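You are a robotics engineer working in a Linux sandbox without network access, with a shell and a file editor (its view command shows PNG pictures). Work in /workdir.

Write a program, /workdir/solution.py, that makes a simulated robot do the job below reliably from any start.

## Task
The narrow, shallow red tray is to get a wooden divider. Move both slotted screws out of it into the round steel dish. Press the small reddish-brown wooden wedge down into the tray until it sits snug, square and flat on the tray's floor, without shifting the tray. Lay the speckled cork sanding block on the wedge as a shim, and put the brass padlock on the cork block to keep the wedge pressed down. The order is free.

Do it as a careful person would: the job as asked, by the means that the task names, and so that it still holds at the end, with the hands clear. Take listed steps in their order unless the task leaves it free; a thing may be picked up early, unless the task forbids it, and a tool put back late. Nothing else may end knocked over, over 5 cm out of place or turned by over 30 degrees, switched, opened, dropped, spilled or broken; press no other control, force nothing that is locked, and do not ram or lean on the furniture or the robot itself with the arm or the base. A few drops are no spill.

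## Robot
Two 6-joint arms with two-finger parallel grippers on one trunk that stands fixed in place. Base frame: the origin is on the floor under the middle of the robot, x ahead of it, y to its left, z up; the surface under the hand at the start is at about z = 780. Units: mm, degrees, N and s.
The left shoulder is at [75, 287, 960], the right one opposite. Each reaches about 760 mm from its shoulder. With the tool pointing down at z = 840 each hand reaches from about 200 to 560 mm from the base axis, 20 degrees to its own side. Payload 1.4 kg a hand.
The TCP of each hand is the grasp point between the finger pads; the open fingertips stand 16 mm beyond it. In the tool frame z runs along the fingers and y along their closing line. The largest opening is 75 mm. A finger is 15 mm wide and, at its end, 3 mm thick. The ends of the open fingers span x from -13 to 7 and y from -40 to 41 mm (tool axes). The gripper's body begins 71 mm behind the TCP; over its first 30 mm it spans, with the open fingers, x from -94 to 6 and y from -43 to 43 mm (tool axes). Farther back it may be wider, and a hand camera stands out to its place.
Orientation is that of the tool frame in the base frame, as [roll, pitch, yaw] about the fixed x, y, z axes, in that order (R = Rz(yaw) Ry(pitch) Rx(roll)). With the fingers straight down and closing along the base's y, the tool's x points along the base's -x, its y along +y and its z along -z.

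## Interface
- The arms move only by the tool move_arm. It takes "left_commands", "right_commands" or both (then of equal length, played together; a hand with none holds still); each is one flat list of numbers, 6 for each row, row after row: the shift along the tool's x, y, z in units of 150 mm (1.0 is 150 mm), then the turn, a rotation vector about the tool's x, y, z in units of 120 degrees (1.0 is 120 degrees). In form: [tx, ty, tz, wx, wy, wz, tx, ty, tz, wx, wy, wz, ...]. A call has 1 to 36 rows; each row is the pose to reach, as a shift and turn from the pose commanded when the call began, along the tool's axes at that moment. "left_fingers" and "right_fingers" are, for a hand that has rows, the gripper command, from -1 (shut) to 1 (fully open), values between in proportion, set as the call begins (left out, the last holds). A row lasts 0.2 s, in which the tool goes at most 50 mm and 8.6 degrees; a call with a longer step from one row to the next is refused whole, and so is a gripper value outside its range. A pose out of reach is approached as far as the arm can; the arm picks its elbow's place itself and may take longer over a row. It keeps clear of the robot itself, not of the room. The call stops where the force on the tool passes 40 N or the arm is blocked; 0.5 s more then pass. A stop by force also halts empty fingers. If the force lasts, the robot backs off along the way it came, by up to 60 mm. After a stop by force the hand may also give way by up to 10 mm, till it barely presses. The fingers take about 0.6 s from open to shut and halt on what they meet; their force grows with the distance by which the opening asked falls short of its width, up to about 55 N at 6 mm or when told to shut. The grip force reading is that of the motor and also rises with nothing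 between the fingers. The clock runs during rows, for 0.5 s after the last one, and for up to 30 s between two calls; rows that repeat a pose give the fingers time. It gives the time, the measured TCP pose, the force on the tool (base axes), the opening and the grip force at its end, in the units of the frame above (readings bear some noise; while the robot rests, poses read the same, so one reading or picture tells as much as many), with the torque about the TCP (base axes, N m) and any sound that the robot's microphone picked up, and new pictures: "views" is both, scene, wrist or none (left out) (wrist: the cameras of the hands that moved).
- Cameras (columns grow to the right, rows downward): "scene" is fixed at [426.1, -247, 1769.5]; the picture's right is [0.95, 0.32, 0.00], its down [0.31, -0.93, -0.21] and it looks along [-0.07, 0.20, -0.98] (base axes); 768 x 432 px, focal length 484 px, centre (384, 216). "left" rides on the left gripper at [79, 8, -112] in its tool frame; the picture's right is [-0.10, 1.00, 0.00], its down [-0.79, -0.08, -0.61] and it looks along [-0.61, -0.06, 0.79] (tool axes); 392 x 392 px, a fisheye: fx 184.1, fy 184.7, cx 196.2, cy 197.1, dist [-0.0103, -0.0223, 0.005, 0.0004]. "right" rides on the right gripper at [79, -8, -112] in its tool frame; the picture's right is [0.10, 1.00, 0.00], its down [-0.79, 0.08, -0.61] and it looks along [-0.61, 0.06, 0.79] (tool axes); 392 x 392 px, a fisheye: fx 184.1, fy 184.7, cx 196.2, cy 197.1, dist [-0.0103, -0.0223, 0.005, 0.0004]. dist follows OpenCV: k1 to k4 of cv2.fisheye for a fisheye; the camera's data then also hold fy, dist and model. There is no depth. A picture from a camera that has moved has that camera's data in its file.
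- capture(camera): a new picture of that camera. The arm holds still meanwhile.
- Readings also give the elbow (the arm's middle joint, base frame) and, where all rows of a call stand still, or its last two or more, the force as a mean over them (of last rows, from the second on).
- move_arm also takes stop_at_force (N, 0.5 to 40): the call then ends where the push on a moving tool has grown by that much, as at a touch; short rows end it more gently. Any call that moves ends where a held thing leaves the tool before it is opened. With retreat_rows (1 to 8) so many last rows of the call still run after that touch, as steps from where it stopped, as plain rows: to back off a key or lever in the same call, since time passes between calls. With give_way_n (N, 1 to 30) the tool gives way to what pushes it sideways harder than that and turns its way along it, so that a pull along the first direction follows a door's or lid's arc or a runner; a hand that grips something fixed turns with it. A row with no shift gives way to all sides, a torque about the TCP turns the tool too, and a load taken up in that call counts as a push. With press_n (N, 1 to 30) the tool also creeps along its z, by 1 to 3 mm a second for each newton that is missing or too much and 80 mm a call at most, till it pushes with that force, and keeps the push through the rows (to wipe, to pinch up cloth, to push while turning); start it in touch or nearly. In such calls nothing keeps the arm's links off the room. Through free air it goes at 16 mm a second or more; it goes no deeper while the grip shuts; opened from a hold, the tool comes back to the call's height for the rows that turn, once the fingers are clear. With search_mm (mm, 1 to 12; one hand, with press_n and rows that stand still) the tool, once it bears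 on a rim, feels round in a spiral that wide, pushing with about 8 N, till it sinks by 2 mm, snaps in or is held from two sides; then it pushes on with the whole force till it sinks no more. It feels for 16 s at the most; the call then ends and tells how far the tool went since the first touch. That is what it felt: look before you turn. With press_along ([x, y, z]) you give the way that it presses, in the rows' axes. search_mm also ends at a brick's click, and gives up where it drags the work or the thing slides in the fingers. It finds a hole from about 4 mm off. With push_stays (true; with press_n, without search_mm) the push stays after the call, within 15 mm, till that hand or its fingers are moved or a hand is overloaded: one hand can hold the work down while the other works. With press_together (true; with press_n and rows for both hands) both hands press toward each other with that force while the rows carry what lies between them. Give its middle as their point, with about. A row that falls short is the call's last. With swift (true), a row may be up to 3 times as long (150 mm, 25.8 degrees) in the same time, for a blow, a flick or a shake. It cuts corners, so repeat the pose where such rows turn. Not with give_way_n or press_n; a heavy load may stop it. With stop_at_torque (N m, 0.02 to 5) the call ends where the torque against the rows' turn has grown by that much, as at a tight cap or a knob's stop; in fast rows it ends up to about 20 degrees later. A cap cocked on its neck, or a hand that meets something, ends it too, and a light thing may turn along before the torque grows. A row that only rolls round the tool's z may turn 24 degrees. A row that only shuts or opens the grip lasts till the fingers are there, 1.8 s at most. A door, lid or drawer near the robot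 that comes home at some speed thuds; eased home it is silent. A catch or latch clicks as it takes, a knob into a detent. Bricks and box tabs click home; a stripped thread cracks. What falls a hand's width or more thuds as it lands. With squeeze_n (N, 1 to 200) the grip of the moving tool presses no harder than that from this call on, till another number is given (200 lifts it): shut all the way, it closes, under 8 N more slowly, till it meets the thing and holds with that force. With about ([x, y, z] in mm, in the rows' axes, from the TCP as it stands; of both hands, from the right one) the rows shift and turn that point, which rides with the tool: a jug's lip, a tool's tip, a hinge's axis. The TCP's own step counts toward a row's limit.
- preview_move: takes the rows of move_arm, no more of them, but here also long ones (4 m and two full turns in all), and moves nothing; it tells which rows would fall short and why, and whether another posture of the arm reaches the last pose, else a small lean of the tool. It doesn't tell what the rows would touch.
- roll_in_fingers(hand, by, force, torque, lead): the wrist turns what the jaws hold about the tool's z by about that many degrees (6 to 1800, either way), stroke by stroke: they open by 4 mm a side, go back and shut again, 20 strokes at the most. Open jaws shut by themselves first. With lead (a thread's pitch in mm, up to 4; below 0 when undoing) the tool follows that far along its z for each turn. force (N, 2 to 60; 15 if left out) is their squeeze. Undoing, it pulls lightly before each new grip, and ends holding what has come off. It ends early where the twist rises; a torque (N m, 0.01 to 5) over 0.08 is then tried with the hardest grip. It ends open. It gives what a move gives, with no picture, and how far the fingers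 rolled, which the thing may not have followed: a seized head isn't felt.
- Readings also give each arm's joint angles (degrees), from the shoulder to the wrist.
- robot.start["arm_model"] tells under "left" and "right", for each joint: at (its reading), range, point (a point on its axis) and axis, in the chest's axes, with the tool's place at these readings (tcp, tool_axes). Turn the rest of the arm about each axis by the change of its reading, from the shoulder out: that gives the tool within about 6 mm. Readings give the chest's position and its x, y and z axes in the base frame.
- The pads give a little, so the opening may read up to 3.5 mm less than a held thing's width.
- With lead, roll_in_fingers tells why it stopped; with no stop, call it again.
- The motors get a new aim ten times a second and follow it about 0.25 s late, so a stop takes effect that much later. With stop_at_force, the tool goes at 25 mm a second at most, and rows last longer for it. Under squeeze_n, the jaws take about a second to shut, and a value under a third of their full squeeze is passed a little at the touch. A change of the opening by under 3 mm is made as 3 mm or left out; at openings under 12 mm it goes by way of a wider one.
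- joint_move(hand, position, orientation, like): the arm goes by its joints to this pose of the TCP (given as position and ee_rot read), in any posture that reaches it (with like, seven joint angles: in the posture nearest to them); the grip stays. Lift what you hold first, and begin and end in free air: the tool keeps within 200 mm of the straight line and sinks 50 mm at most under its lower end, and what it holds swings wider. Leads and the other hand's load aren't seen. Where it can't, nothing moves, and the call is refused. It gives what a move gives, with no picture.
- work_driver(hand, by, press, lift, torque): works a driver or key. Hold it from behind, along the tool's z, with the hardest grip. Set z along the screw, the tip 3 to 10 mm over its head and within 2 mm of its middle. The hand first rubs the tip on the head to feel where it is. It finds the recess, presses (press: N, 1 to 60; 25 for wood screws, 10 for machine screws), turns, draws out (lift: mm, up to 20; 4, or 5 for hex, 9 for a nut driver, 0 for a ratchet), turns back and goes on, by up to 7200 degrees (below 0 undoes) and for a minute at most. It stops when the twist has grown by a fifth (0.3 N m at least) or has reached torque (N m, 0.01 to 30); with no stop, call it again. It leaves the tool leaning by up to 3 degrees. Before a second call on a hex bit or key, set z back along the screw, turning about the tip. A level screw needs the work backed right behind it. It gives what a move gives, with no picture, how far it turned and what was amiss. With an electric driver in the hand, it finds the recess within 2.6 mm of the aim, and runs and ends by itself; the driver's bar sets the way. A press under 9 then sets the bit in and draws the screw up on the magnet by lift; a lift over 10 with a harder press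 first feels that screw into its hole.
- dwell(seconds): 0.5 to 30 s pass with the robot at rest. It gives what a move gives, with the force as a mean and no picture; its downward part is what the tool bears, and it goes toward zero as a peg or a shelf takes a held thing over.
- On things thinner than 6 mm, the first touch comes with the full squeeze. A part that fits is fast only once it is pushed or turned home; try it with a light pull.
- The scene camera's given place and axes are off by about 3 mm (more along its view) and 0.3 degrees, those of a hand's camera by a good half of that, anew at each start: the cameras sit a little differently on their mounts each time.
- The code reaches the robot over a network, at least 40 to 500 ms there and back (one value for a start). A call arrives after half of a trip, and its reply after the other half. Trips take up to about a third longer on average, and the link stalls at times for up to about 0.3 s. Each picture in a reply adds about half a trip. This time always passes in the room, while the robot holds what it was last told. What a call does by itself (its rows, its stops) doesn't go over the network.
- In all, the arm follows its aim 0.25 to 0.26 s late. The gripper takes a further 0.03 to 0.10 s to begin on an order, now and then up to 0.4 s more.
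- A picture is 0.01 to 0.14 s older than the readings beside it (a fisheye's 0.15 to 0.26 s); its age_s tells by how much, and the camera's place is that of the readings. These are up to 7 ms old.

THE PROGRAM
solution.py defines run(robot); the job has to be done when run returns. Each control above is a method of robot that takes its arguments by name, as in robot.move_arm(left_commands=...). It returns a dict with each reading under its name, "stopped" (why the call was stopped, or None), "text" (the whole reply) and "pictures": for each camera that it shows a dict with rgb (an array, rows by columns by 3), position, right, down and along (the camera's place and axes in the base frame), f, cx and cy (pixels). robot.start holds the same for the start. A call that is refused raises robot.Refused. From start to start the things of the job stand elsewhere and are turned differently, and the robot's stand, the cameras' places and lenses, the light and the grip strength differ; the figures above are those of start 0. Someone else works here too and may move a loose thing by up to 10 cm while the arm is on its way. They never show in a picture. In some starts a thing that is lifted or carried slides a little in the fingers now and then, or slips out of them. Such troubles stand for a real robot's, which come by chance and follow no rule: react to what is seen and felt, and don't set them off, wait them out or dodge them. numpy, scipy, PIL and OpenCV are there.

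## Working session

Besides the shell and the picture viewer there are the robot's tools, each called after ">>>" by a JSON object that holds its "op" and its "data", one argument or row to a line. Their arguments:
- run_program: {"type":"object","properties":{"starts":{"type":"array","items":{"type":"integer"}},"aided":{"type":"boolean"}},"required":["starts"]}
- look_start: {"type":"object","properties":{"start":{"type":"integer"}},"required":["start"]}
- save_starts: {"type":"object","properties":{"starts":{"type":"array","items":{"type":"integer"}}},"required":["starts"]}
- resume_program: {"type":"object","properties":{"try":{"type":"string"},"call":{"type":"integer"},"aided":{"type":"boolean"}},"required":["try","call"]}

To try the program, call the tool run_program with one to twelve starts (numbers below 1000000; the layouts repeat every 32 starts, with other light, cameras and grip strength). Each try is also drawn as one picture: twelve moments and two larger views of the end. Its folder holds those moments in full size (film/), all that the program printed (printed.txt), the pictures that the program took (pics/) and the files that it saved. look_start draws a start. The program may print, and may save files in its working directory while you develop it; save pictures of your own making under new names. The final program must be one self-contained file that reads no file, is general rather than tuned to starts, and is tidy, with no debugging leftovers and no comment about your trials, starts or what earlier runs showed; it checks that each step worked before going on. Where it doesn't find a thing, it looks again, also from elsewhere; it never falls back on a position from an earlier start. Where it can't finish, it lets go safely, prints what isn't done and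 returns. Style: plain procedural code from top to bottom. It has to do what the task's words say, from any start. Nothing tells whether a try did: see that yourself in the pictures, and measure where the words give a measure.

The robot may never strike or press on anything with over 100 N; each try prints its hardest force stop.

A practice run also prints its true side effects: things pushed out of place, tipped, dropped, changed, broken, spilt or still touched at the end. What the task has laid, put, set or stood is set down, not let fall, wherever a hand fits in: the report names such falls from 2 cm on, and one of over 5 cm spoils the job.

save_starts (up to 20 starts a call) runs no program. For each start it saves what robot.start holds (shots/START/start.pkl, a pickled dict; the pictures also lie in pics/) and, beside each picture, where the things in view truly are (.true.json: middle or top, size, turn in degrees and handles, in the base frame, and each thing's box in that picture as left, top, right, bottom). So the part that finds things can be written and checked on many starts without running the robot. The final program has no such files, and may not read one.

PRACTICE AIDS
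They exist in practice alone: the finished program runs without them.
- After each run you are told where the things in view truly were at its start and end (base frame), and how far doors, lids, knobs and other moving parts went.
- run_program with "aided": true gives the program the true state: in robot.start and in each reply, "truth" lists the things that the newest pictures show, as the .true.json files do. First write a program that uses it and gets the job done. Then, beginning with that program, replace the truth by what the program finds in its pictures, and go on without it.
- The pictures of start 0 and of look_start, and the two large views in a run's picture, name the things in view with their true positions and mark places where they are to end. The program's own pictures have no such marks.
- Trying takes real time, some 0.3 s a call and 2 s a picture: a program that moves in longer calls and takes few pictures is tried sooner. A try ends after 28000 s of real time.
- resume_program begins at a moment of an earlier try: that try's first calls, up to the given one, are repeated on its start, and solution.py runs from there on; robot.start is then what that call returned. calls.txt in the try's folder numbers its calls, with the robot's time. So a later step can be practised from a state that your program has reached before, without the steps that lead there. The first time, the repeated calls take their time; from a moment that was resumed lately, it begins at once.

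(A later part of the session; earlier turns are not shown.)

```bash
cd /workdir; sed -n 960,1400p solution.py
```

```text
HAND_BODY = np.vstack([box_points([70, 88, 106], [-28, -14, 0, 14, 28], [-138, -121, -104]),
                       box_points([-94, -44, 6], [-43, 0, 43], [-101, -71])])


def finger_points(gap):
    """Points on both fingers. They touch a little beyond where they are seen to end."""
    corners = np.vstack([finger_corners(gap, side) for side in (1, -1)]) + [1.2, 0, 1.3]
    return np.concatenate([corners, (corners + np.roll(corners, 1, 1))[:, ::2] / 2], 1).reshape(-1, 3)


def tips_at(point, heading, lean, depth=0.0):
    """The tool pose that has the fingertips as low as the point, and the pads' lowest depth mm around it."""
    axes = tool_pose(np.zeros(3), heading, lean)[:3, :3]
    pinch, lowest = axes @ [max(0, 6 - 0.8 * depth), 0, 17 - 0.55 * depth], (finger_points(0) @ axes[2]).min()
    return pose(point - np.array([pinch[0], pinch[1], lowest]), axes=axes)


TIP_POSES = np.array([tips_at(np.zeros(3), heading, lean, 5) for heading in HEADINGS for lean in LEANS[2:]])


def underside(name, frame):
    return carry(frame, SHAPES[name].get("skin", SHAPES[name]["corners"]))[:, 2].min()


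def is_lying(screw):
    return abs(screw[2, 2]) < 0.7


def grips_on(name, frame):
    """Ways to grip a thing: tool poses, the thing's poses in the tool frame once gripped, widths, openings and costs.
    A hand canted sideways reaches farther, and rolls the thing into line with its pads."""
    resting, frame = frame, frame if name == "screw" else pose(frame[:3, 3], yaw_of(frame))
    floor, depth = underside(name, frame), SHAPES[name]["height"] - TIP_HEIGHT[name]
    tips, cants, margins = floor + TIP_HEIGHT[name], (0,), (18, 9)
    if name != "screw":
        cants = (0, -10, 10, -15, 15) if name == "cork" else (0, -9, 9)
        ways = [(carry(frame, [*point, 0]), yaw_of(frame) + heading + back, width, cost)
                for point, heading, width, cost in GRIPS[name] for back in (0, 180)]
    elif not is_lying(frame):
        ways = [(frame[:3, 3], heading, 10, 0) for heading in HEADINGS]
    else:
        # A lying screw is pinched by its shank, across it if the arm can.
        axis, tips, depth, margins = np.degrees(np.arctan2(frame[1, 2], frame[0, 2])), floor + 1.6, 4, (7, 3.5)
        ways = [(frame[:3, 3], axis + heading, min(10 + abs(wrap(heading, 180)) / 5, 16), (wrap(heading, 180) / 25) ** 2)
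                for heading in HEADINGS]
    grips = []
    for (point, heading, width, cost), lean, cant in itertools.product(ways, LEANS, cants):
        upright = tips_at([*point[:2], tips], heading, lean, depth)
        pinch = pose([*point[:2], tips + depth / 2], heading)
        tool = resting @ np.linalg.inv(frame) @ pinch @ pose(axes=turn([cant, 0, 0])) @ np.linalg.inv(pinch) @ upright
        cost += abs(cant) * (0.6 if name == "cork" else 1.5)
        for margin, tight in zip(margins, (0, 2.5)):
            grips.append((tool, np.linalg.inv(upright) @ frame, width, min(75, width + margin), cost + tight))
    return [np.array(column) for column in zip(*grips)]


def strain(arm, frames):
    """What it costs an arm to hold its tool at these poses. Stretched out it moves coarsely."""
    frames, error = np.array(frames), arm["error"]
    frames[:, :3, 3] += 15 * UP - error[9:12] - error[15:18] - frames[:, :3, :3] @ error[6:9]
    joints = joints_for(arm, frames) - error[:6]
    spare = spare_of(joints)
    lean = np.degrees(np.arccos(np.clip(-frames[:, 2, 2], -1, 1)))
    cost = (lean / 25) ** 2 + (np.maximum(55 - joints[:, 2], 0) / 14) ** 2 + (joints[:, 5] / 95) ** 4
    cost += (np.maximum(joints[:, 3] - 75, 0) / 10) ** 2 + 6 * ramp(spare, 10, 0) ** 2
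    return np.where(spare > 0, cost, np.inf)


def obstacles(world, ignore=()):
    listed = list(world["things"].items()) + [("screw", frame) for frame in world["other screws"]]
    return [(name, frame) for name, frame in listed if not any(frame is world["things"].get(n) for n in ignore)]


def room_around(world, frames, points, ignore):
    """For each tool pose, the least distance from these points of the hand to a thing."""
    spots = points @ frames[:, :3, :3].transpose(0, 2, 1) + frames[:, None, :3, 3]
    least = np.full(spots.shape[:2], np.inf)
    for name, frame in obstacles(world, ignore):
        local = carry(np.linalg.inv(frame), spots)
        near = (abs(local) < abs(SHAPES[name]["corners"]).max(0) + 50).all(-1)
        for normals, offsets in SHAPES[name]["solids"]:
            least[near] = np.minimum(least[near], (local[near] @ normals.T - offsets).max(1))
    return least.min(1), spots[..., 2].min(1) - BENCH


def effort(world, arm, frames, gaps, ignore):
    """The strain of these tool poses, and more where the hand, at any of these openings, comes close to something."""
    frames = np.asarray(frames)
    cost = strain(arm, frames)
    able = np.isfinite(cost)
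    if able.any():
        fingers = room_around(world, frames[able], np.vstack([finger_points(gap) for gap in gaps]), ignore)[0]
        body = np.minimum(*room_around(world, frames[able], HAND_BODY, ()))
        cost[able] += np.where((fingers > 0) & (body > 5), 3 * ramp(fingers, 7, 0) ** 2 + 4 * ramp(body, 25, 5) ** 2, np.inf)
    return cost


def wedge_middle(world):
    """The spot of the wedge that is well clear of all its sides."""
    return carry(world["things"]["wedge"], [-3, 0.5, 0])


def places_for(world, name):
    """The poses in which a thing may end, with their costs. The wedge spans the tray as a divider."""
    things, height = world["things"], SHAPES[name]["height"]
    tray = things["tray"]
    if name == "wedge":
        return [(pose([*tray[:2, 3], TRAY_FLOOR + height / 2], yaw_of(tray) + yaw), 0) for yaw in (-90, 90)]
    middle = pose([*wedge_middle(world)[:2], RESTS_AT[name] + height / 2], yaw_of(tray))
    balance = pose([0, -7 if name == "padlock" else 0, 0])
    return [(middle @ pose(yaw=yaw) @ balance, 0.6 * (yaw % 90 != 0)) for yaw in HEADINGS]


def tips_over(point):
    """Tool poses of all headings and leans with the fingertips at this point."""
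    return TIP_POSES + pose(point) - np.eye(4)


def endings(world, name, in_hand, spot):
    """The tool poses that leave a held thing in its place, or on the given spot of the bench, with their costs."""
    if name == "screw" and spot is not None:
        return tips_over(spot[:3, 3] + UP), np.zeros(len(TIP_POSES))
    if name == "screw":
        offsets = np.vstack([circle(7, 4), circle(27, 8)])
        points = level(world["things"]["dish"][:2, 3] + offsets, DISH_FLOOR + 16)
        taken = [any(apart(pose(point), other) < 9 for other in world["in dish"]) for point in points]
        costs = np.linalg.norm(offsets, axis=1) / 7 - 1 + 3 * np.array(taken)
        return np.vstack([tips_over(point) for point in points]), np.repeat(costs, len(TIP_POSES))
    frames, costs = zip(*(places_for(world, name) if spot is None else [(spot, 0)]))
    return np.array(frames) @ np.linalg.inv(in_hand), np.array(costs, float)


def ending_costs(world, arm, name, in_hand, width, spot):
    frames, costs = endings(world, name, in_hand, spot)
    return costs + effort(world, arm, frames, [width + 4], (name, GOES_TO[name]) if spot is None else (name,))


def best_plan(world, name, frame, spot=None):
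    """The cheapest way to take a thing from this pose to its place, or to the spot."""
    tools, in_hands, widths, openings, costs = grips_on(name, frame)
    for failed in world["failed grips"]:
        near = np.linalg.norm(tools[:, :3, 3] - failed[:3, 3], axis=1) < 25
        costs = costs + 2 * near * ((tools[:, :3, :3] * failed[:3, :3]).sum((1, 2)) > 2.9)
    best = {"cost": np.inf}
    for arm in world["arms"].values():
        taking = costs.astype(float)
        for width, opening in set(zip(widths, openings)):
            alike = (widths == width) & (openings == opening)
            taking[alike] += effort(world, arm, tools[alike], np.linspace(width - 6, opening, 4), (name,))
        for index in np.argsort(taking)[:1 if name == "screw" else None]:
            if taking[index] >= best["cost"]:
                break
            cost = taking[index] + ending_costs(world, arm, name, in_hands[index], widths[index], spot).min()
            if cost < best["cost"]:
                best = {"cost": cost, "name": name, "arm": arm, "grip": np.linalg.inv(frame) @ tools[index],
                        "in_hand": in_hands[index], "width": widths[index], "opening": openings[index], "spot": spot}
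    return best


def free_spots(world, name):
    """Spots of bare bench with room for the thing and the fingers, the most central first."""
    grid = bench_grid(10)
    bare = sample(world["overview"]["like"]["bench"], project(world["overview"], grid)) > 0.5
    bare = cv2.medianBlur(bare.astype(np.uint8), 3)
    for other, frame in obstacles(world, (name,)):
        corners = (carry(frame, SHAPES[other]["corners"])[:, :2] - grid[0, 0, :2]) / 10
        cv2.fillConvexPoly(bare, cv2.convexHull(corners.round().astype(np.int32)), 0)
    room = 10 * cv2.distanceTransform(np.pad(bare, 1), cv2.DIST_L2, 5)[1:-1, 1:-1]
    spots = grid[room > np.linalg.norm(SHAPES[name]["outline"], axis=1).max() + 20]
    chosen = []
    for spot in sorted(spots, key=lambda spot: np.hypot(spot[0] - 350, 0.7 * spot[1])):
        if len(chosen) < 4 and all(np.linalg.norm(spot - other) > 70 for other in chosen):
            chosen.append(spot)
    return chosen


def plan_transfer(world, name, aside):
    """Chooses arm and grip for a thing. If it is to go aside, or no single grip will do, it is put on a free spot."""
    frame = world["things"][name]
    best = {"cost": np.inf} if aside else best_plan(world, name, frame)
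    for point in free_spots(world, name) if best["cost"] > 11 else []:
        for yaw in range(0, 1 if name == "screw" else YAW_RANGE[name], 30):
            spot = pose(point + UP * SHAPES[name]["height"] / 2, yaw)
            plan = best_plan(world, name, frame, spot)
            if plan["cost"] + 4 < best["cost"]:
                plan["cost"] += 4 + best_plan(world, name, spot)["cost"]
                best = plan if plan["cost"] < best["cost"] else best
    return best if np.isfinite(best["cost"]) else None


# ---------------------------------------------------------------- moving and looking

# A load is carried low, but so that it stays clear even if it slides down to the fingertips.
CLEARANCE = {None: 35, "screw": 22, "wedge": 20, "cork": 32, "padlock": 20}


def run_path(world, arm, frames, **options):
    """Takes the tool through these poses and looks. The view tells under "stopped" what cut the move short."""
    reply = follow(world["robot"], arm, [reading_for(arm, frame) for frame in frames], views="wrist", **options)
    view, things = look(world, arm, reply["pictures"].get(arm["hand"])), big_things(world)
    if not view["seen"] and any(is_in_view(view, name, things) for name in things):
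        # The arm may not have come to rest when the picture was taken.
        view = look(world, arm, send(world["robot"], arm, [], hold=4, views="wrist")["pictures"].get(arm["hand"]))
    return {**view, "stopped": reply["stopped"]}


def line(start, end, step):
    change = change_between(start, end)
    count = int(max(np.linalg.norm(change[:3]) / step, np.linalg.norm(change[3:]) / 4)) + 2
    return [nudged(start, change * share) for share in np.linspace(0, 1, count + 1)[1:]]


def glide(world, arm, goal, **options):
    return run_path(world, arm, line(true_tool(arm), goal, 7), **options)


def lift_needed(world, arm, frame, clear):
    """By how much this tool pose is too low for the hand and its load to pass clear over everything."""
    points = np.vstack([HAND_BODY, finger_points(arm["gap"])])
    if arm["held"]:
        corners = SHAPES[arm["held"]]["corners"]
        corners = np.vstack([corners, SHAPES[arm["held"]].get("shackle", corners)])
        between = (corners[:, None] * 3 + corners[None]).reshape(-1, 3) / 4
        points = np.vstack([points, carry(arm["in_hand"], between)])
    points = carry(frame, points)
    need = BENCH + 35 - points[:, 2].min()
    for name, other in obstacles(world):
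        local = carry(np.linalg.inv(other), points)
        top = carry(other, SHAPES[name]["corners"])[:, 2].max()
        for normals, offsets in SHAPES[name]["solids"]:
            over = (local @ normals[:-2].T - offsets[:-2]).max(1) < 30
            need = max(need, np.max(top + clear - points[over, 2], initial=need))
    return max(need, 0.0)


def travel(world, arm, goal, **options):
    """Goes straight across to the goal, or swings there by the joints if the straight way is out of reach.
    An outstretched arm dips on its way, so it passes higher over the things."""
    start, last = true_tool(arm), joints_for(arm, reading_for(arm, goal))[0]
    count = int(max(apart(start, goal) / 20, abs(last - arm["joints"]).max() / 5)) + 2
    swung = np.array([true_tool(arm, joints) for joints in np.linspace(arm["joints"], last, count)])
    frames = swung.copy()
    frames[:, :3, 3] = np.linspace(start[:3, 3], goal[:3, 3], count)
    joints = joints_for(arm, [reading_for(arm, frame) for frame in frames])
    spare = spare_of(joints)
    if spare.min() < min(spare[0], spare[-1], 20) - 2:
        frames[:, :2, 3] = swung[:, :2, 3]
    clear = CLEARANCE[arm["held"]] + 12 * ramp(joints[:, 2].min(), 50, 25)
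    lifts = np.array([lift_needed(world, arm, frame, clear) for frame in frames])
    lifts = (lifts - 8 * np.maximum(abs(np.arange(count) - np.arange(count)[:, None]) - 1, 0)).max(1)
    frames = [lifted(frame, lift) for frame, lift in zip(frames, lifts)]
    return run_path(world, arm, line(start, frames[0], 12) + frames[1:] + line(frames[-1], goal, 12), **options)


def set_fingers(world, arm, gap, **options):
    return send(world["robot"], arm, [], fingers=gap, **options)


def park(world, hands=("left", "right")):
    """Takes these arms out of the way and out of the scene camera's view."""
    for hand in hands:
        arm = world["arms"][hand]
        aside = tool_pose([260, 440 if hand == "left" else -440, 990], 0, 10)
        if apart(true_tool(arm), aside) > 40:
            if true_tool(arm)[2, 3] < BENCH + 110:
                glide(world, arm, lifted(true_tool(arm), BENCH + 120 - true_tool(arm)[2, 3]))
            travel(world, arm, aside)


def take_turn(world, arm):
    park(world, [hand for hand in world["arms"] if hand != arm["hand"]])


def viewpoint(world, point, height, arms=None):
    """An arm, and a tool pose this high from which its camera has a steep view of the point."""
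    best = (np.inf, None, None)
    for arm in arms or world["arms"].values():
        way = point[:2] - arm["base"][:2]
        heading = np.degrees(np.arctan2(way[1], way[0]))
        for back in range(0, 200, 25):
            frames = [tool_pose([*(point[:2] - back * unit(way)), height], heading, lean) for lean in (0, 10, 20, 30)]
            costs = strain(arm, frames) + (back / 50) ** 2 + 2 * (apart(true_tool(arm), frames[0]) > 200)
            if costs.min() < best[0]:
                best = (costs.min(), arm, frames[costs.argmin()])
    return best[1:]


def inspect(world, point, height=BENCH + 90):
    """Looks at a point from close by, with the open hand that gets there best."""
    arm, frame = viewpoint(world, point, height)
    if arm is None:
        return look_from_above(world)
    take_turn(world, arm)
    return travel(world, arm, frame, fingers=75)


# ---------------------------------------------------------------- finding things

LEANING = np.array([5, 5, 5, 8, 8, 5.0])


def floors_for(world, name):
    """The heights on which a thing may rest, each with the thing that it then rests on."""
    things = world["things"]
    below = RESTS_ON.get(name)
    if below not in things:
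        return [(BENCH, None)]
    return [(BENCH, None), (TRAY_FLOOR if below == "tray" else things[below][2, 3] + SHAPES[below]["height"] / 2, below)]


def is_over(name, frame, other, place):
    """Whether some part of a thing's outline is over another thing."""
    corners = carry(frame, level(SHAPES[name]["outline"], 0))
    points = np.vstack([corners, (corners + np.roll(corners, 1, 0)) / 2, frame[:3, 3]])
    return any(is_within(pose(point), place, other, 2) for point in points)


def leaning_poses(view, name, frame, others):
    """Poses near this one in which a thing that has fallen may lean on another, each with its likeness."""
    found = []
    for tilt in ((0, 0, 0), (9, 0, 0), (-9, 0, 0), (0, 9, 0), (0, -9, 0)):
        start = pose(on_plane(view, project(view, frame[:3, 3]), frame[2, 3] + 4), axes=frame[:3, :3] @ turn(tilt))
        found.append(refine(view, name, start, others, LEANING, (7, 5, 5) + FINE))
    return [(score, leaning) for score, leaning in found
            if 4 < tilt_of(leaning) < 30 and underside(name, leaning) > underside(name, frame) - 3]


def spot_thing(world, view, name, near=None, radius=0.0):
    """Searches a view for a thing, and puts it on the map if it is there."""
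    things = world["things"]
    others = {other: frame for other, frame in big_things(world).items() if other != name}
    under = list(others) if name in RESTS_ON else []
    ruled_out = [place for other, place in world["mistakes"] if other == name and view["arm"] is None]
    best = (0.55, None, None)
    for floor, below in floors_for(world, name):
        area = (near, radius) if below is None else (others[below][:3, 3], 70)
        trials = [(score, frame) for score, frame in search(view, name, others, *area, floor)
                  if all(apart(frame, place) >= 20 for place in ruled_out)]
        for rank, (score, frame) in enumerate(sorted(trials, key=lambda trial: -trial[0])):
            on = {other for other in under if is_within(frame, others[other], other, 8)}
            if score > best[0] and (below in on if below else not on):
                best = (score, frame, ROUGH if not below else [12, 12, 1.5, 2, 2, 10])
            if view["arm"] and rank < 3 and any(is_over(name, frame, other, others[other]) for other in under):
                for score, leaning in leaning_poses(view, name, frame, others):
                    best = (score - 0.06, leaning, LEANING) if score - 0.06 > best[0] else best
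    if best[1] is not None:
        enter(world, name, *best[1:])
        look_again(world, view)
        if best[0] > 0.75:
            view["seen"].setdefault(name, things[name])


def is_covered(world, name):
    """The things that the map has on top of this one."""
    things = world["things"]
    return [other for other in ("padlock", "cork", "wedge") if other in things and name in things
            and underside(other, things[other]) > things[name][2, 3] - 4 and other != name
            and things[other][2, 3] > things[name][2, 3] and is_over(other, things[other], name, things[name])]


def survey(world):
    """Looks over the whole bench with the arms out of the way, for whatever isn't where the map has it."""
    park(world)
    view = world["overview"] = look_from_above(world)
    for name in THINGS:
        if name not in view["seen"] and not is_covered(world, name):
            spot_thing(world, view, name)
    return view


def check_padlock_turn(world, view):
    """The padlock's body is nearly square, so this tries whether it fits the view better turned round."""
    trials = [refine(view, "padlock", view["seen"]["padlock"] @ pose(yaw=yaw), big_things(world), 4 * FLAT, (5,) + FINE)
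              for yaw in (0, 90, 180, 270)]
    score, frame = max(trials, key=lambda trial: trial[0])
    if score > trials[0][0] + 0.08:
        enter(world, "padlock", frame)
        look_again(world, view)


def edges_meet(world, view, name):
    """Whether the view has edges all along those of a thing, whose colour may not stand out from what is behind it."""
    share, count = fit(view, big_things(world), [name], spread(np.zeros(6), 1.5 * FLAT))["met"][name]
    return share > 0.72 and count >= 15


def sight(world, view, name):
    """Whether the view shows the thing, where the map has it or moved from there. What it lies on is sought too,
    except for the wedge, which hardly shows under the cork."""
    things = world["things"]
    if name == "screw":
        return sight_screw(world, view)
    if name not in view["seen"] and edges_meet(world, view, name):
        view["seen"][name] = things[name]
    if name not in view["seen"]:
        below = RESTS_ON.get(name)
        if below in ("tray", "cork") and name in is_covered(world, below):
            sight(world, view, below)
        spot_thing(world, view, name, things[name][:3, 3], 150)
    elif name == "padlock":
        check_padlock_turn(world, view)
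    return name in view["seen"]


def find(world, name, trail=()):
    """Finds a thing that isn't where the map has it: along its trail, then in the overview, then all over the bench."""
    world["things"].pop(name, None)
    sweep = [np.array([x, y, BENCH]) for x in (380, 560) for y in (0, -180, 180, -360, 360)]
    for point in [*trail, None, *sweep]:
        if point is None:
            survey(world)
        else:
            spot_thing(world, inspect(world, point, BENCH + 135), name, point, 200)
        if name in world["things"]:
            return
    raise RuntimeError(f"the {name} can't be found")


def view_of(world, name, height):
    """A close view that shows the thing."""
    for _ in range(3):
        if name not in world["things"]:
            find(world, name)
        point = world["things"][name][:3, 3]
        view = inspect(world, point, height)
        if sight(world, view, name) and apart(world["things"][name], pose(point)) < 30:
            return view
        if name not in view["seen"]:
            world["mistakes"].append((name, world["things"].pop(name)))
    raise RuntimeError(f"the {name} can't be seen from close by")


def screws_in(world, view, near, below):
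    """What looks like a screw in a view, in the tray or else on the bench around a point, the best match first."""
    things, floor = big_things(world), TRAY_FLOOR if below else BENCH

    def can_be(spot):
        if below:
            return is_within(pose(spot), things[below], below, -4)
```

```bash
cd /workdir; sed -n 1400,1800p solution.py
```

```text
            return is_within(pose(spot), things[below], below, -4)
        return not (any(is_within(pose(spot), things[other], other, 5) for other in things)
                    or hidden(spot + level(circle(2, 4), 0), view["pose"][:3, 3], None, things).any())

    spots = [spot for spot in blobs(view, "screw", floor + 5, near, 130, 80) if can_be(spot)]
    trials = [match_screw([view], screw_poses(spot, floor), 8) for spot in spots[:8]]
    chosen = []
    for score, frame in sorted(trials, key=lambda trial: -trial[0]):
        if score > 0.55 and can_be(frame[:3, 3]) and all(apart(frame, other) > 10 for _, other in chosen):
            chosen.append((score, frame))
    return chosen


def shows(world, view, frame):
    """Whether nothing stands between the camera and a screw at this pose."""
    return (sample(view["free"], project(view, carry(frame, SHAPES["screw"]["corners"]))).min() > 0.5
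            and not hidden(frame[None, :3, 3] + 2 * UP, view["pose"][:3, 3], None, big_things(world))[0])


def earlier_views(world):
    """The views in which the screw was studied, placed by the tray as the map has that now."""
    return [{**view, "pose": world["things"]["tray"] @ np.linalg.inv(view["seen"]["tray"]) @ view["pose"]}
            for view in world["screw views"] if "tray" in view["seen"]]


def study_screw(world, frame):
    """One view can mislead about a screw that has fallen over, so this matches it in views from several sides.
    Gives how well it fits, and its pose."""
    for shift in level(circle(55, 3), 0):
        view = inspect(world, frame[:3, 3] + shift, BENCH + 70)
        if shows(world, view, frame):
            world["screw views"].append(view)
    views = earlier_views(world) or world["screw views"][-1:]
    return match_screw(views, screw_poses(frame[:3, 3], underside("screw", frame)), 10) if views else (0.0, frame)


def sure_screws(world, view, near, places):
    """The screws that a view shows in these places, if the first of them bears a closer look. It has to look more
    like a screw where earlier attempts came to nothing, and when both screws should be in the dish already."""
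    for below in places:
        found = screws_in(world, view, near, below)
        for score, frame in found[:2]:
            world["screw views"] = []
            if score < 0.92 or tilt_of(frame) > 30:
                score, frame = study_screw(world, frame)
            failures = sum(name == "screw" and apart(frame, place) < 8 for name, place in world["mistakes"])
            if score > min(0.9, (0.65 if below else 0.78) + 0.04 * failures + 0.2 * (len(world["in dish"]) >= 2)):
                return [frame] + [other for fit, other in found if fit > 0.7 and apart(other, frame) > 11]
    return []


def sight_screw(world, view):
    """Whether the view shows the screw resting as the map has it. Corrects its place."""
    frame, studied = world["things"]["screw"], earlier_views(world) if "tray" in view["seen"] else []
    if not shows(world, view, frame):
        return bool(studied)
    frame = match_screw(studied + [view], [frame], 8)[1]
    score = match_screw([view], [frame], 2)[0]
    if studied or score > 0.65:
        world["things"]["screw"] = frame
    # Right under the hand a screw mirrors that, and a lying one may hardly show.
    low = true_tool(view["arm"])[2, 3] < BENCH + 55
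    if world["screw views"]:
        return score > 0.35 or low
    rival = match_screw([view], screw_poses(frame[:3, 3], underside("screw", frame)), 8)[0]
    return score > max(0.4, rival - (0.3 if low else 0.08))


def find_screws(world):
    """The screws in the tray. If one is missing, it is sought where it may have been left, and all around."""
    view = view_of(world, "tray", BENCH + 90)
    middle = world["things"]["tray"][:3, 3]
    screws = sure_screws(world, view, middle, ["tray"])
    for point in [*world["trail"], middle, *(middle + level(circle(110, 6), 0))]:
        if screws or len(world["in dish"]) >= 2:
            break
        screws = sure_screws(world, inspect(world, point, BENCH + 80), point, ["tray", None])
    return screws


# ---------------------------------------------------------------- taking and putting

def is_close(miss, side, limits):
    """Whether a miss is within the limits: level and square to side, along side, in height, and in yaw."""
    side = unit(side[:2])
    return (abs(np.array([miss[:2] @ [-side[1], side[0]], miss[:2] @ side, miss[2], miss[5]])) < limits).all()


def rise(world, arm, height, **options):
    return glide(world, arm, lifted(true_tool(arm), height), **options)


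def holds(world, arm, width, view=None):
    """Whether the jaws still have the thing between them. After a stop they are first given time to shut."""
    if view is not None and view["stopped"]:
        set_fingers(world, arm, 0, hold=6)
    return (2.0 if arm["held"] == "screw" else width - 7) < arm["gap"] < width + 7


def give_up_hold(world, plan):
    arm = plan["arm"]
    arm["held"] = None
    set_fingers(world, arm, plan["opening"])
    rise(world, arm, 50)


def bear_down(world, arm, depth):
    """Lets the tool sink by depth, or else push straight down on what it meets."""
    give, sinks = give_of(arm)
    start = arm["joints"] + arm["lag"]
    reply = send(world["robot"], arm, np.linspace(start, start + give * depth / sinks, 4)[1:], views="wrist")
    return {**look(world, arm, reply["pictures"].get(arm["hand"])), "stopped": reply["stopped"]}


def settle(world, arm, goal):
    """Brings the fingertips right down to the goal's height, then takes any push off, so that they drag nothing."""
    for _ in range(3):
        high = true_tool(arm)[2, 3] - goal[2, 3]
        if high > 0.9:
            bear_down(world, arm, high - 0.3)
    play = play_at(arm["joints"])
    send(world["robot"], arm, [arm["joints"] + 0.4 * np.clip(arm["lag"], -play, play)])


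def reach_for(world, plan):
    """Brings the open fingers around a thing in stages, looking at each. Tells what went amiss, if anything."""
    arm, name, things = plan["arm"], plan["name"], world["things"]
    planned, above = things[name], SHAPES[name]["height"] - TIP_HEIGHT[name] + 9
    expected = strain(arm, [planned @ plan["grip"]])[0]
    view = travel(world, arm, lifted(planned @ plan["grip"], 60), fingers=75)
    for height, limits in ((60, [12, 12, 12, 8]), (above, [3, 2.5, 3.5, 3]), (0, [3, 2.5, 2, 3])):
        for attempt in range(8):
            blind = height == 0 and (name == "screw" or not is_in_view(view, name, big_things(world)))
            if view["stopped"] or not (blind or sight(world, view, name)):
                return "lost"
            turned = abs(change_between(planned, things[name])[5])
            if apart(things[name], planned) > (25 if height == 60 else 7) or turned > 15:
                return "moved"
            if height == 60 and strain(arm, [things[name] @ plan["grip"]])[0] > max(expected + 2.5, 8):
                return "too far"
            goal = lifted(things[name] @ plan["grip"], height)
            miss = change_between(goal, true_tool(arm))
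            if is_close(miss, goal[:3, 1], np.multiply(limits, 1 + 0.15 * attempt)):
                break
            if attempt == 7:
                return "missed"
            view = glide(world, arm, goal, fingers=plan["opening"])
        planned = things[name]
    if name == "screw" and is_lying(planned):
        settle(world, arm, goal)
    return None


def take(world, plan):
    """Grips a thing and lifts it. If that fails, the hand ends open and above it."""
    arm, name, width = plan["arm"], plan["name"], plan["width"]
    take_turn(world, arm)
    amiss = reach_for(world, plan)
    if amiss:
        rise(world, arm, max(10, BENCH + 90 - true_tool(arm)[2, 3]))
        return amiss
    set_fingers(world, arm, 0, squeeze_n=SQUEEZE[name])
    plan["origin"] = world["things"].pop(name)
    goal = plan["origin"] @ plan["grip"]
    offset = (goal[:3, 3] - true_tool(arm)[:3, 3]) @ goal[:3, :3] * [1, 0, 1]
    arm.update(held=name, in_hand=pose(offset) @ plan["in_hand"], slack=spread([1.5, 1.5, 1.5, 2, 2, 4]))
    if holds(world, arm, width) and holds(world, arm, width, rise(world, arm, CLEARANCE[name])):
        return "held"
    give_up_hold(world, plan)
    return "dropped"


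def put(world, plan):
    """Carries what the hand holds to its place, or to the plan's spot, sets it down and lets go."""
    arm, name, width, spot = plan["arm"], plan["name"], plan["width"], plan["spot"]
    below = GOES_TO[name] if spot is None else None
    snug = below == "tray"

    def goal_at(height):
        return lifted(endings(world, name, arm["in_hand"], spot)[0][way], height)

    # The cork would hide the wedge from right above it, so the first look at that is from the side.
    way, sighted = None, False
    for attempt in range(5):
        costs = ending_costs(world, arm, name, arm["in_hand"], width, spot)
        way = way if way is not None and costs[way] < costs.min() + 2 else costs.argmin()
        goal = goal_at(25)
        if sighted and apart(goal, true_tool(arm)) < 12:
            break
        if below and (attempt == 4 or not np.isfinite(costs[way])):
            return "no place"
        if below == "wedge" and not sighted:
            sides = [pose(shift * goal[:3, 1]) @ goal for shift in (-80, 80)]
            goal = sides[np.argmin(strain(arm, sides) + [apart(side, true_tool(arm)) / 60 for side in sides])]
        view = travel(world, arm, goal)
        if not holds(world, arm, width, view):
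            return "dropped"
        sighted = below is None or (sighted and below == "wedge") or sight(world, view, below)
        if not sighted:
            sight(world, look_from_above(world), below)

    for height, limits in ((25, [8, 8, 8, 6]), (12, [3, 1.3, 3, 1.5] if snug else [3, 3, 3.5, 4])):
        for attempt in range(9):
            if not holds(world, arm, width, view):
                return "dropped"
            goal = goal_at(height)
            miss = change_between(goal, true_tool(arm))
            if is_close(miss, world["things"]["tray"][:3, 1], np.multiply(limits, 1 + 0.1 * attempt)):
                break
            view = glide(world, arm, goal)
        if below and np.linalg.norm(miss[:3]) > 15:
            return "no place"

    view = glide(world, arm, goal_at(1), touching=True)
    for _ in range(0 if name == "screw" else 3):
        miss = change_between(goal_at(0), true_tool(arm))
        if miss[2] < 1 or view["stopped"]:
            break
        view = bear_down(world, arm, min(miss[2], 4) + 1)
    if not holds(world, arm, width, view):
        return "dropped"

    frame, rest = true_tool(arm) @ arm["in_hand"], goal_at(0) @ arm["in_hand"]
    set_fingers(world, arm, arm["gap"] + (7 if snug else 11))
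    arm["held"] = None
    if name != "screw":
        enter(world, name, pose([*frame[:2, 3], rest[2, 3]], yaw_of(frame)), [2, 2, 1, 2, 2, 3])
    elif below:
        world["in dish"].append(frame)
    rise(world, arm, 22)
    view = rise(world, arm, 25, fingers=75)
    return "placed" if name == "screw" or sight(world, view, name) else "lost"


def press_wedge(world):
    """Pushes straight down on the wedge with shut fingertips. Tells whether the push was firm."""
    def over_wedge():
        return tips_over(wedge_middle(world) + UP * SHAPES["wedge"]["height"] / 2)

    costs = {hand: effort(world, arm, over_wedge(), [0], ("wedge",)) + (apart(true_tool(arm), over_wedge()[0]) > 150)
             for hand, arm in world["arms"].items()}
    hand = min(costs, key=lambda hand: costs[hand].min())
    arm, way = world["arms"][hand], costs[hand].argmin()
    take_turn(world, arm)
    if not sight(world, travel(world, arm, lifted(over_wedge()[way], 40), fingers=75), "wedge"):
        return False
    glide(world, arm, lifted(over_wedge()[way], 16), fingers=0)
    glide(world, arm, lifted(over_wedge()[way], 5))

    start, (give, _) = arm["joints"] + arm["lag"], give_of(arm)
    for force in (5, 11):
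        reply = send(world["robot"], arm, np.linspace(arm["joints"] + arm["lag"], start + force * give, 5)[1:], hold=4)
        steady = not reply["stopped"] and apart(true_tool(arm), over_wedge()[way]) < 10
        if not steady:
            break
    firm = steady and arm["force"][2] > 6
    if firm:
        send(world["robot"], arm, start + np.outer([14, 17, 20, 22, 22, 22, 19, 16, 13, 10, 7, 4, 2, 0], give))
    if not firm or abs(arm["joints"] + arm["lag"] - start).max() > 0.1:
        send(world["robot"], arm, np.linspace(arm["joints"] + arm["lag"], start, 9)[1:])
    rise(world, arm, 20)
    view = rise(world, arm, 20, fingers=75)
    return sight(world, view, "wedge") and firm


# ---------------------------------------------------------------- the job

STACK = ("wedge", "cork", "padlock")


def is_placed(world, name):
    """Whether the map has the thing flat in its place."""
    things = world["things"]
    if name not in things or RESTS_ON[name] not in things or "wedge" not in things:
        return False
    frame = things[name]
    place = min((place for place, _ in places_for(world, name)), key=lambda place: abs(wrap(yaw_of(place) - yaw_of(frame))))
    miss = change_between(place, frame)
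    near = apart(place, frame) < (14 if is_covered(world, name) else 10)
    return near and abs(miss[2]) < 3.5 and tilt_of(frame) < 5 and (name != "wedge" or abs(miss[5]) < 5)


def transfer(world, name, aside=False):
    """One attempt to take a thing to its place. Gives points near which it has to be sought if it got lost."""
    plan = plan_transfer(world, name, aside)
    if plan is None and name == "screw":
        world["mistakes"].append((name, world["things"][name]))
        return []
    if plan is None:
        view_of(world, name, BENCH + 135)
        plan = plan_transfer(world, name, aside)
    if plan is None:
        raise RuntimeError(f"the {name} can't be gripped where it lies")
    arm, start = plan["arm"], world["things"][name]
    outcome = take(world, plan)
    if outcome == "held":
        outcome = put(world, plan)
        unsure = outcome == "no place"
        if unsure:
            plan["spot"] = plan["origin"]
            outcome = put(world, plan)
        if outcome == "dropped":
            give_up_hold(world, plan)
        if unsure:
            view_of(world, GOES_TO[name], BENCH + 135)
    elif outcome not in ("moved", "too far"):
        world["failed grips"].append(start @ plan["grip"])
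        if outcome == "lost" or name == "screw":
            world["mistakes"].append((name, start))
    if outcome == "placed" and name == "screw" and plan["spot"] is not None:
        return [plan["spot"][:3, 3]]
    if outcome in ("lost", "dropped"):
        end = true_tool(arm)
        return list(np.linspace(end[:3, 3], start[:3, 3], int(apart(start, end) / 120 + 1.5)))
    return []


def find_containers(world):
    survey(world)
    for name in ("tray", "dish"):
        if name not in world["things"]:
            find(world, name)


def clear_tray(world):
    """Moves screws into the dish until no more are found."""
    for _ in range(14):
        screws = find_screws(world)
        if not screws:
            return
        world["things"]["screw"], world["other screws"] = screws[0], screws[1:]
        world["trail"] = transfer(world, "screw") + world["trail"]
        world["things"].pop("screw", None)
        world["other screws"] = []
    if len(world["in dish"]) < 2:
        raise RuntimeError("a screw can't be got into the dish")


def build_stack(world):
    """Does the lowest step of the stack that isn't done, again and again, and checks it all at the end."""
    checked, presses = False, 0
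    for _ in range(24):
        name = next((name for name in STACK if not is_placed(world, name)), None)
        if name != "wedge" and not world["pressed"] and presses < 3 and not is_covered(world, "wedge"):
            world["pressed"], presses = press_wedge(world), presses + 1
        elif name is None and checked:
            return
        elif name is None:
            sight(world, view_of(world, "cork", BENCH + 140), "padlock")
            checked = True
        elif name not in world["things"]:
            find(world, name)
        else:
            top = (is_covered(world, name) + [name])[0]
            world["pressed"] &= top != "wedge"
            checked = False
            trail = transfer(world, top, aside=top != name)
            if trail:
                find(world, top, trail)


def let_go(world):
    """Lowers what a hand still holds until it rests, opens that hand, and takes both arms away."""
    for arm in world["arms"].values():
        if arm["held"]:
            height = underside(arm["held"], true_tool(arm) @ arm["in_hand"]) - BENCH
            rise(world, arm, -height, touching=True, stop_at_force=15)
            set_fingers(world, arm, arm["gap"] + 11)
            arm["held"] = None
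            rise(world, arm, 50)
    park(world)


def report(world):
    steps = {"both screws in the dish": len(world["in dish"]) >= 2,
             "the wedge square and flat in the tray": is_placed(world, "wedge"),
             "the wedge pressed down": world["pressed"],
             "the cork block on the wedge": is_placed(world, "cork"),
             "the padlock on the cork block": is_placed(world, "padlock")}
    missing = [step for step, done in steps.items() if not done]
    print("Not done: " + "; ".join(missing) + "." if missing else "The job is done.")


def run(robot):
    world = new_world(robot)
    try:
        find_containers(world)
        clear_tray(world)
        build_stack(world)
    except Exception as trouble:
        print("Stopped:", trouble)
    try:
        let_go(world)
    except robot.Refused as trouble:
        print("The hands may not be clear:", trouble)
    report(world)
```

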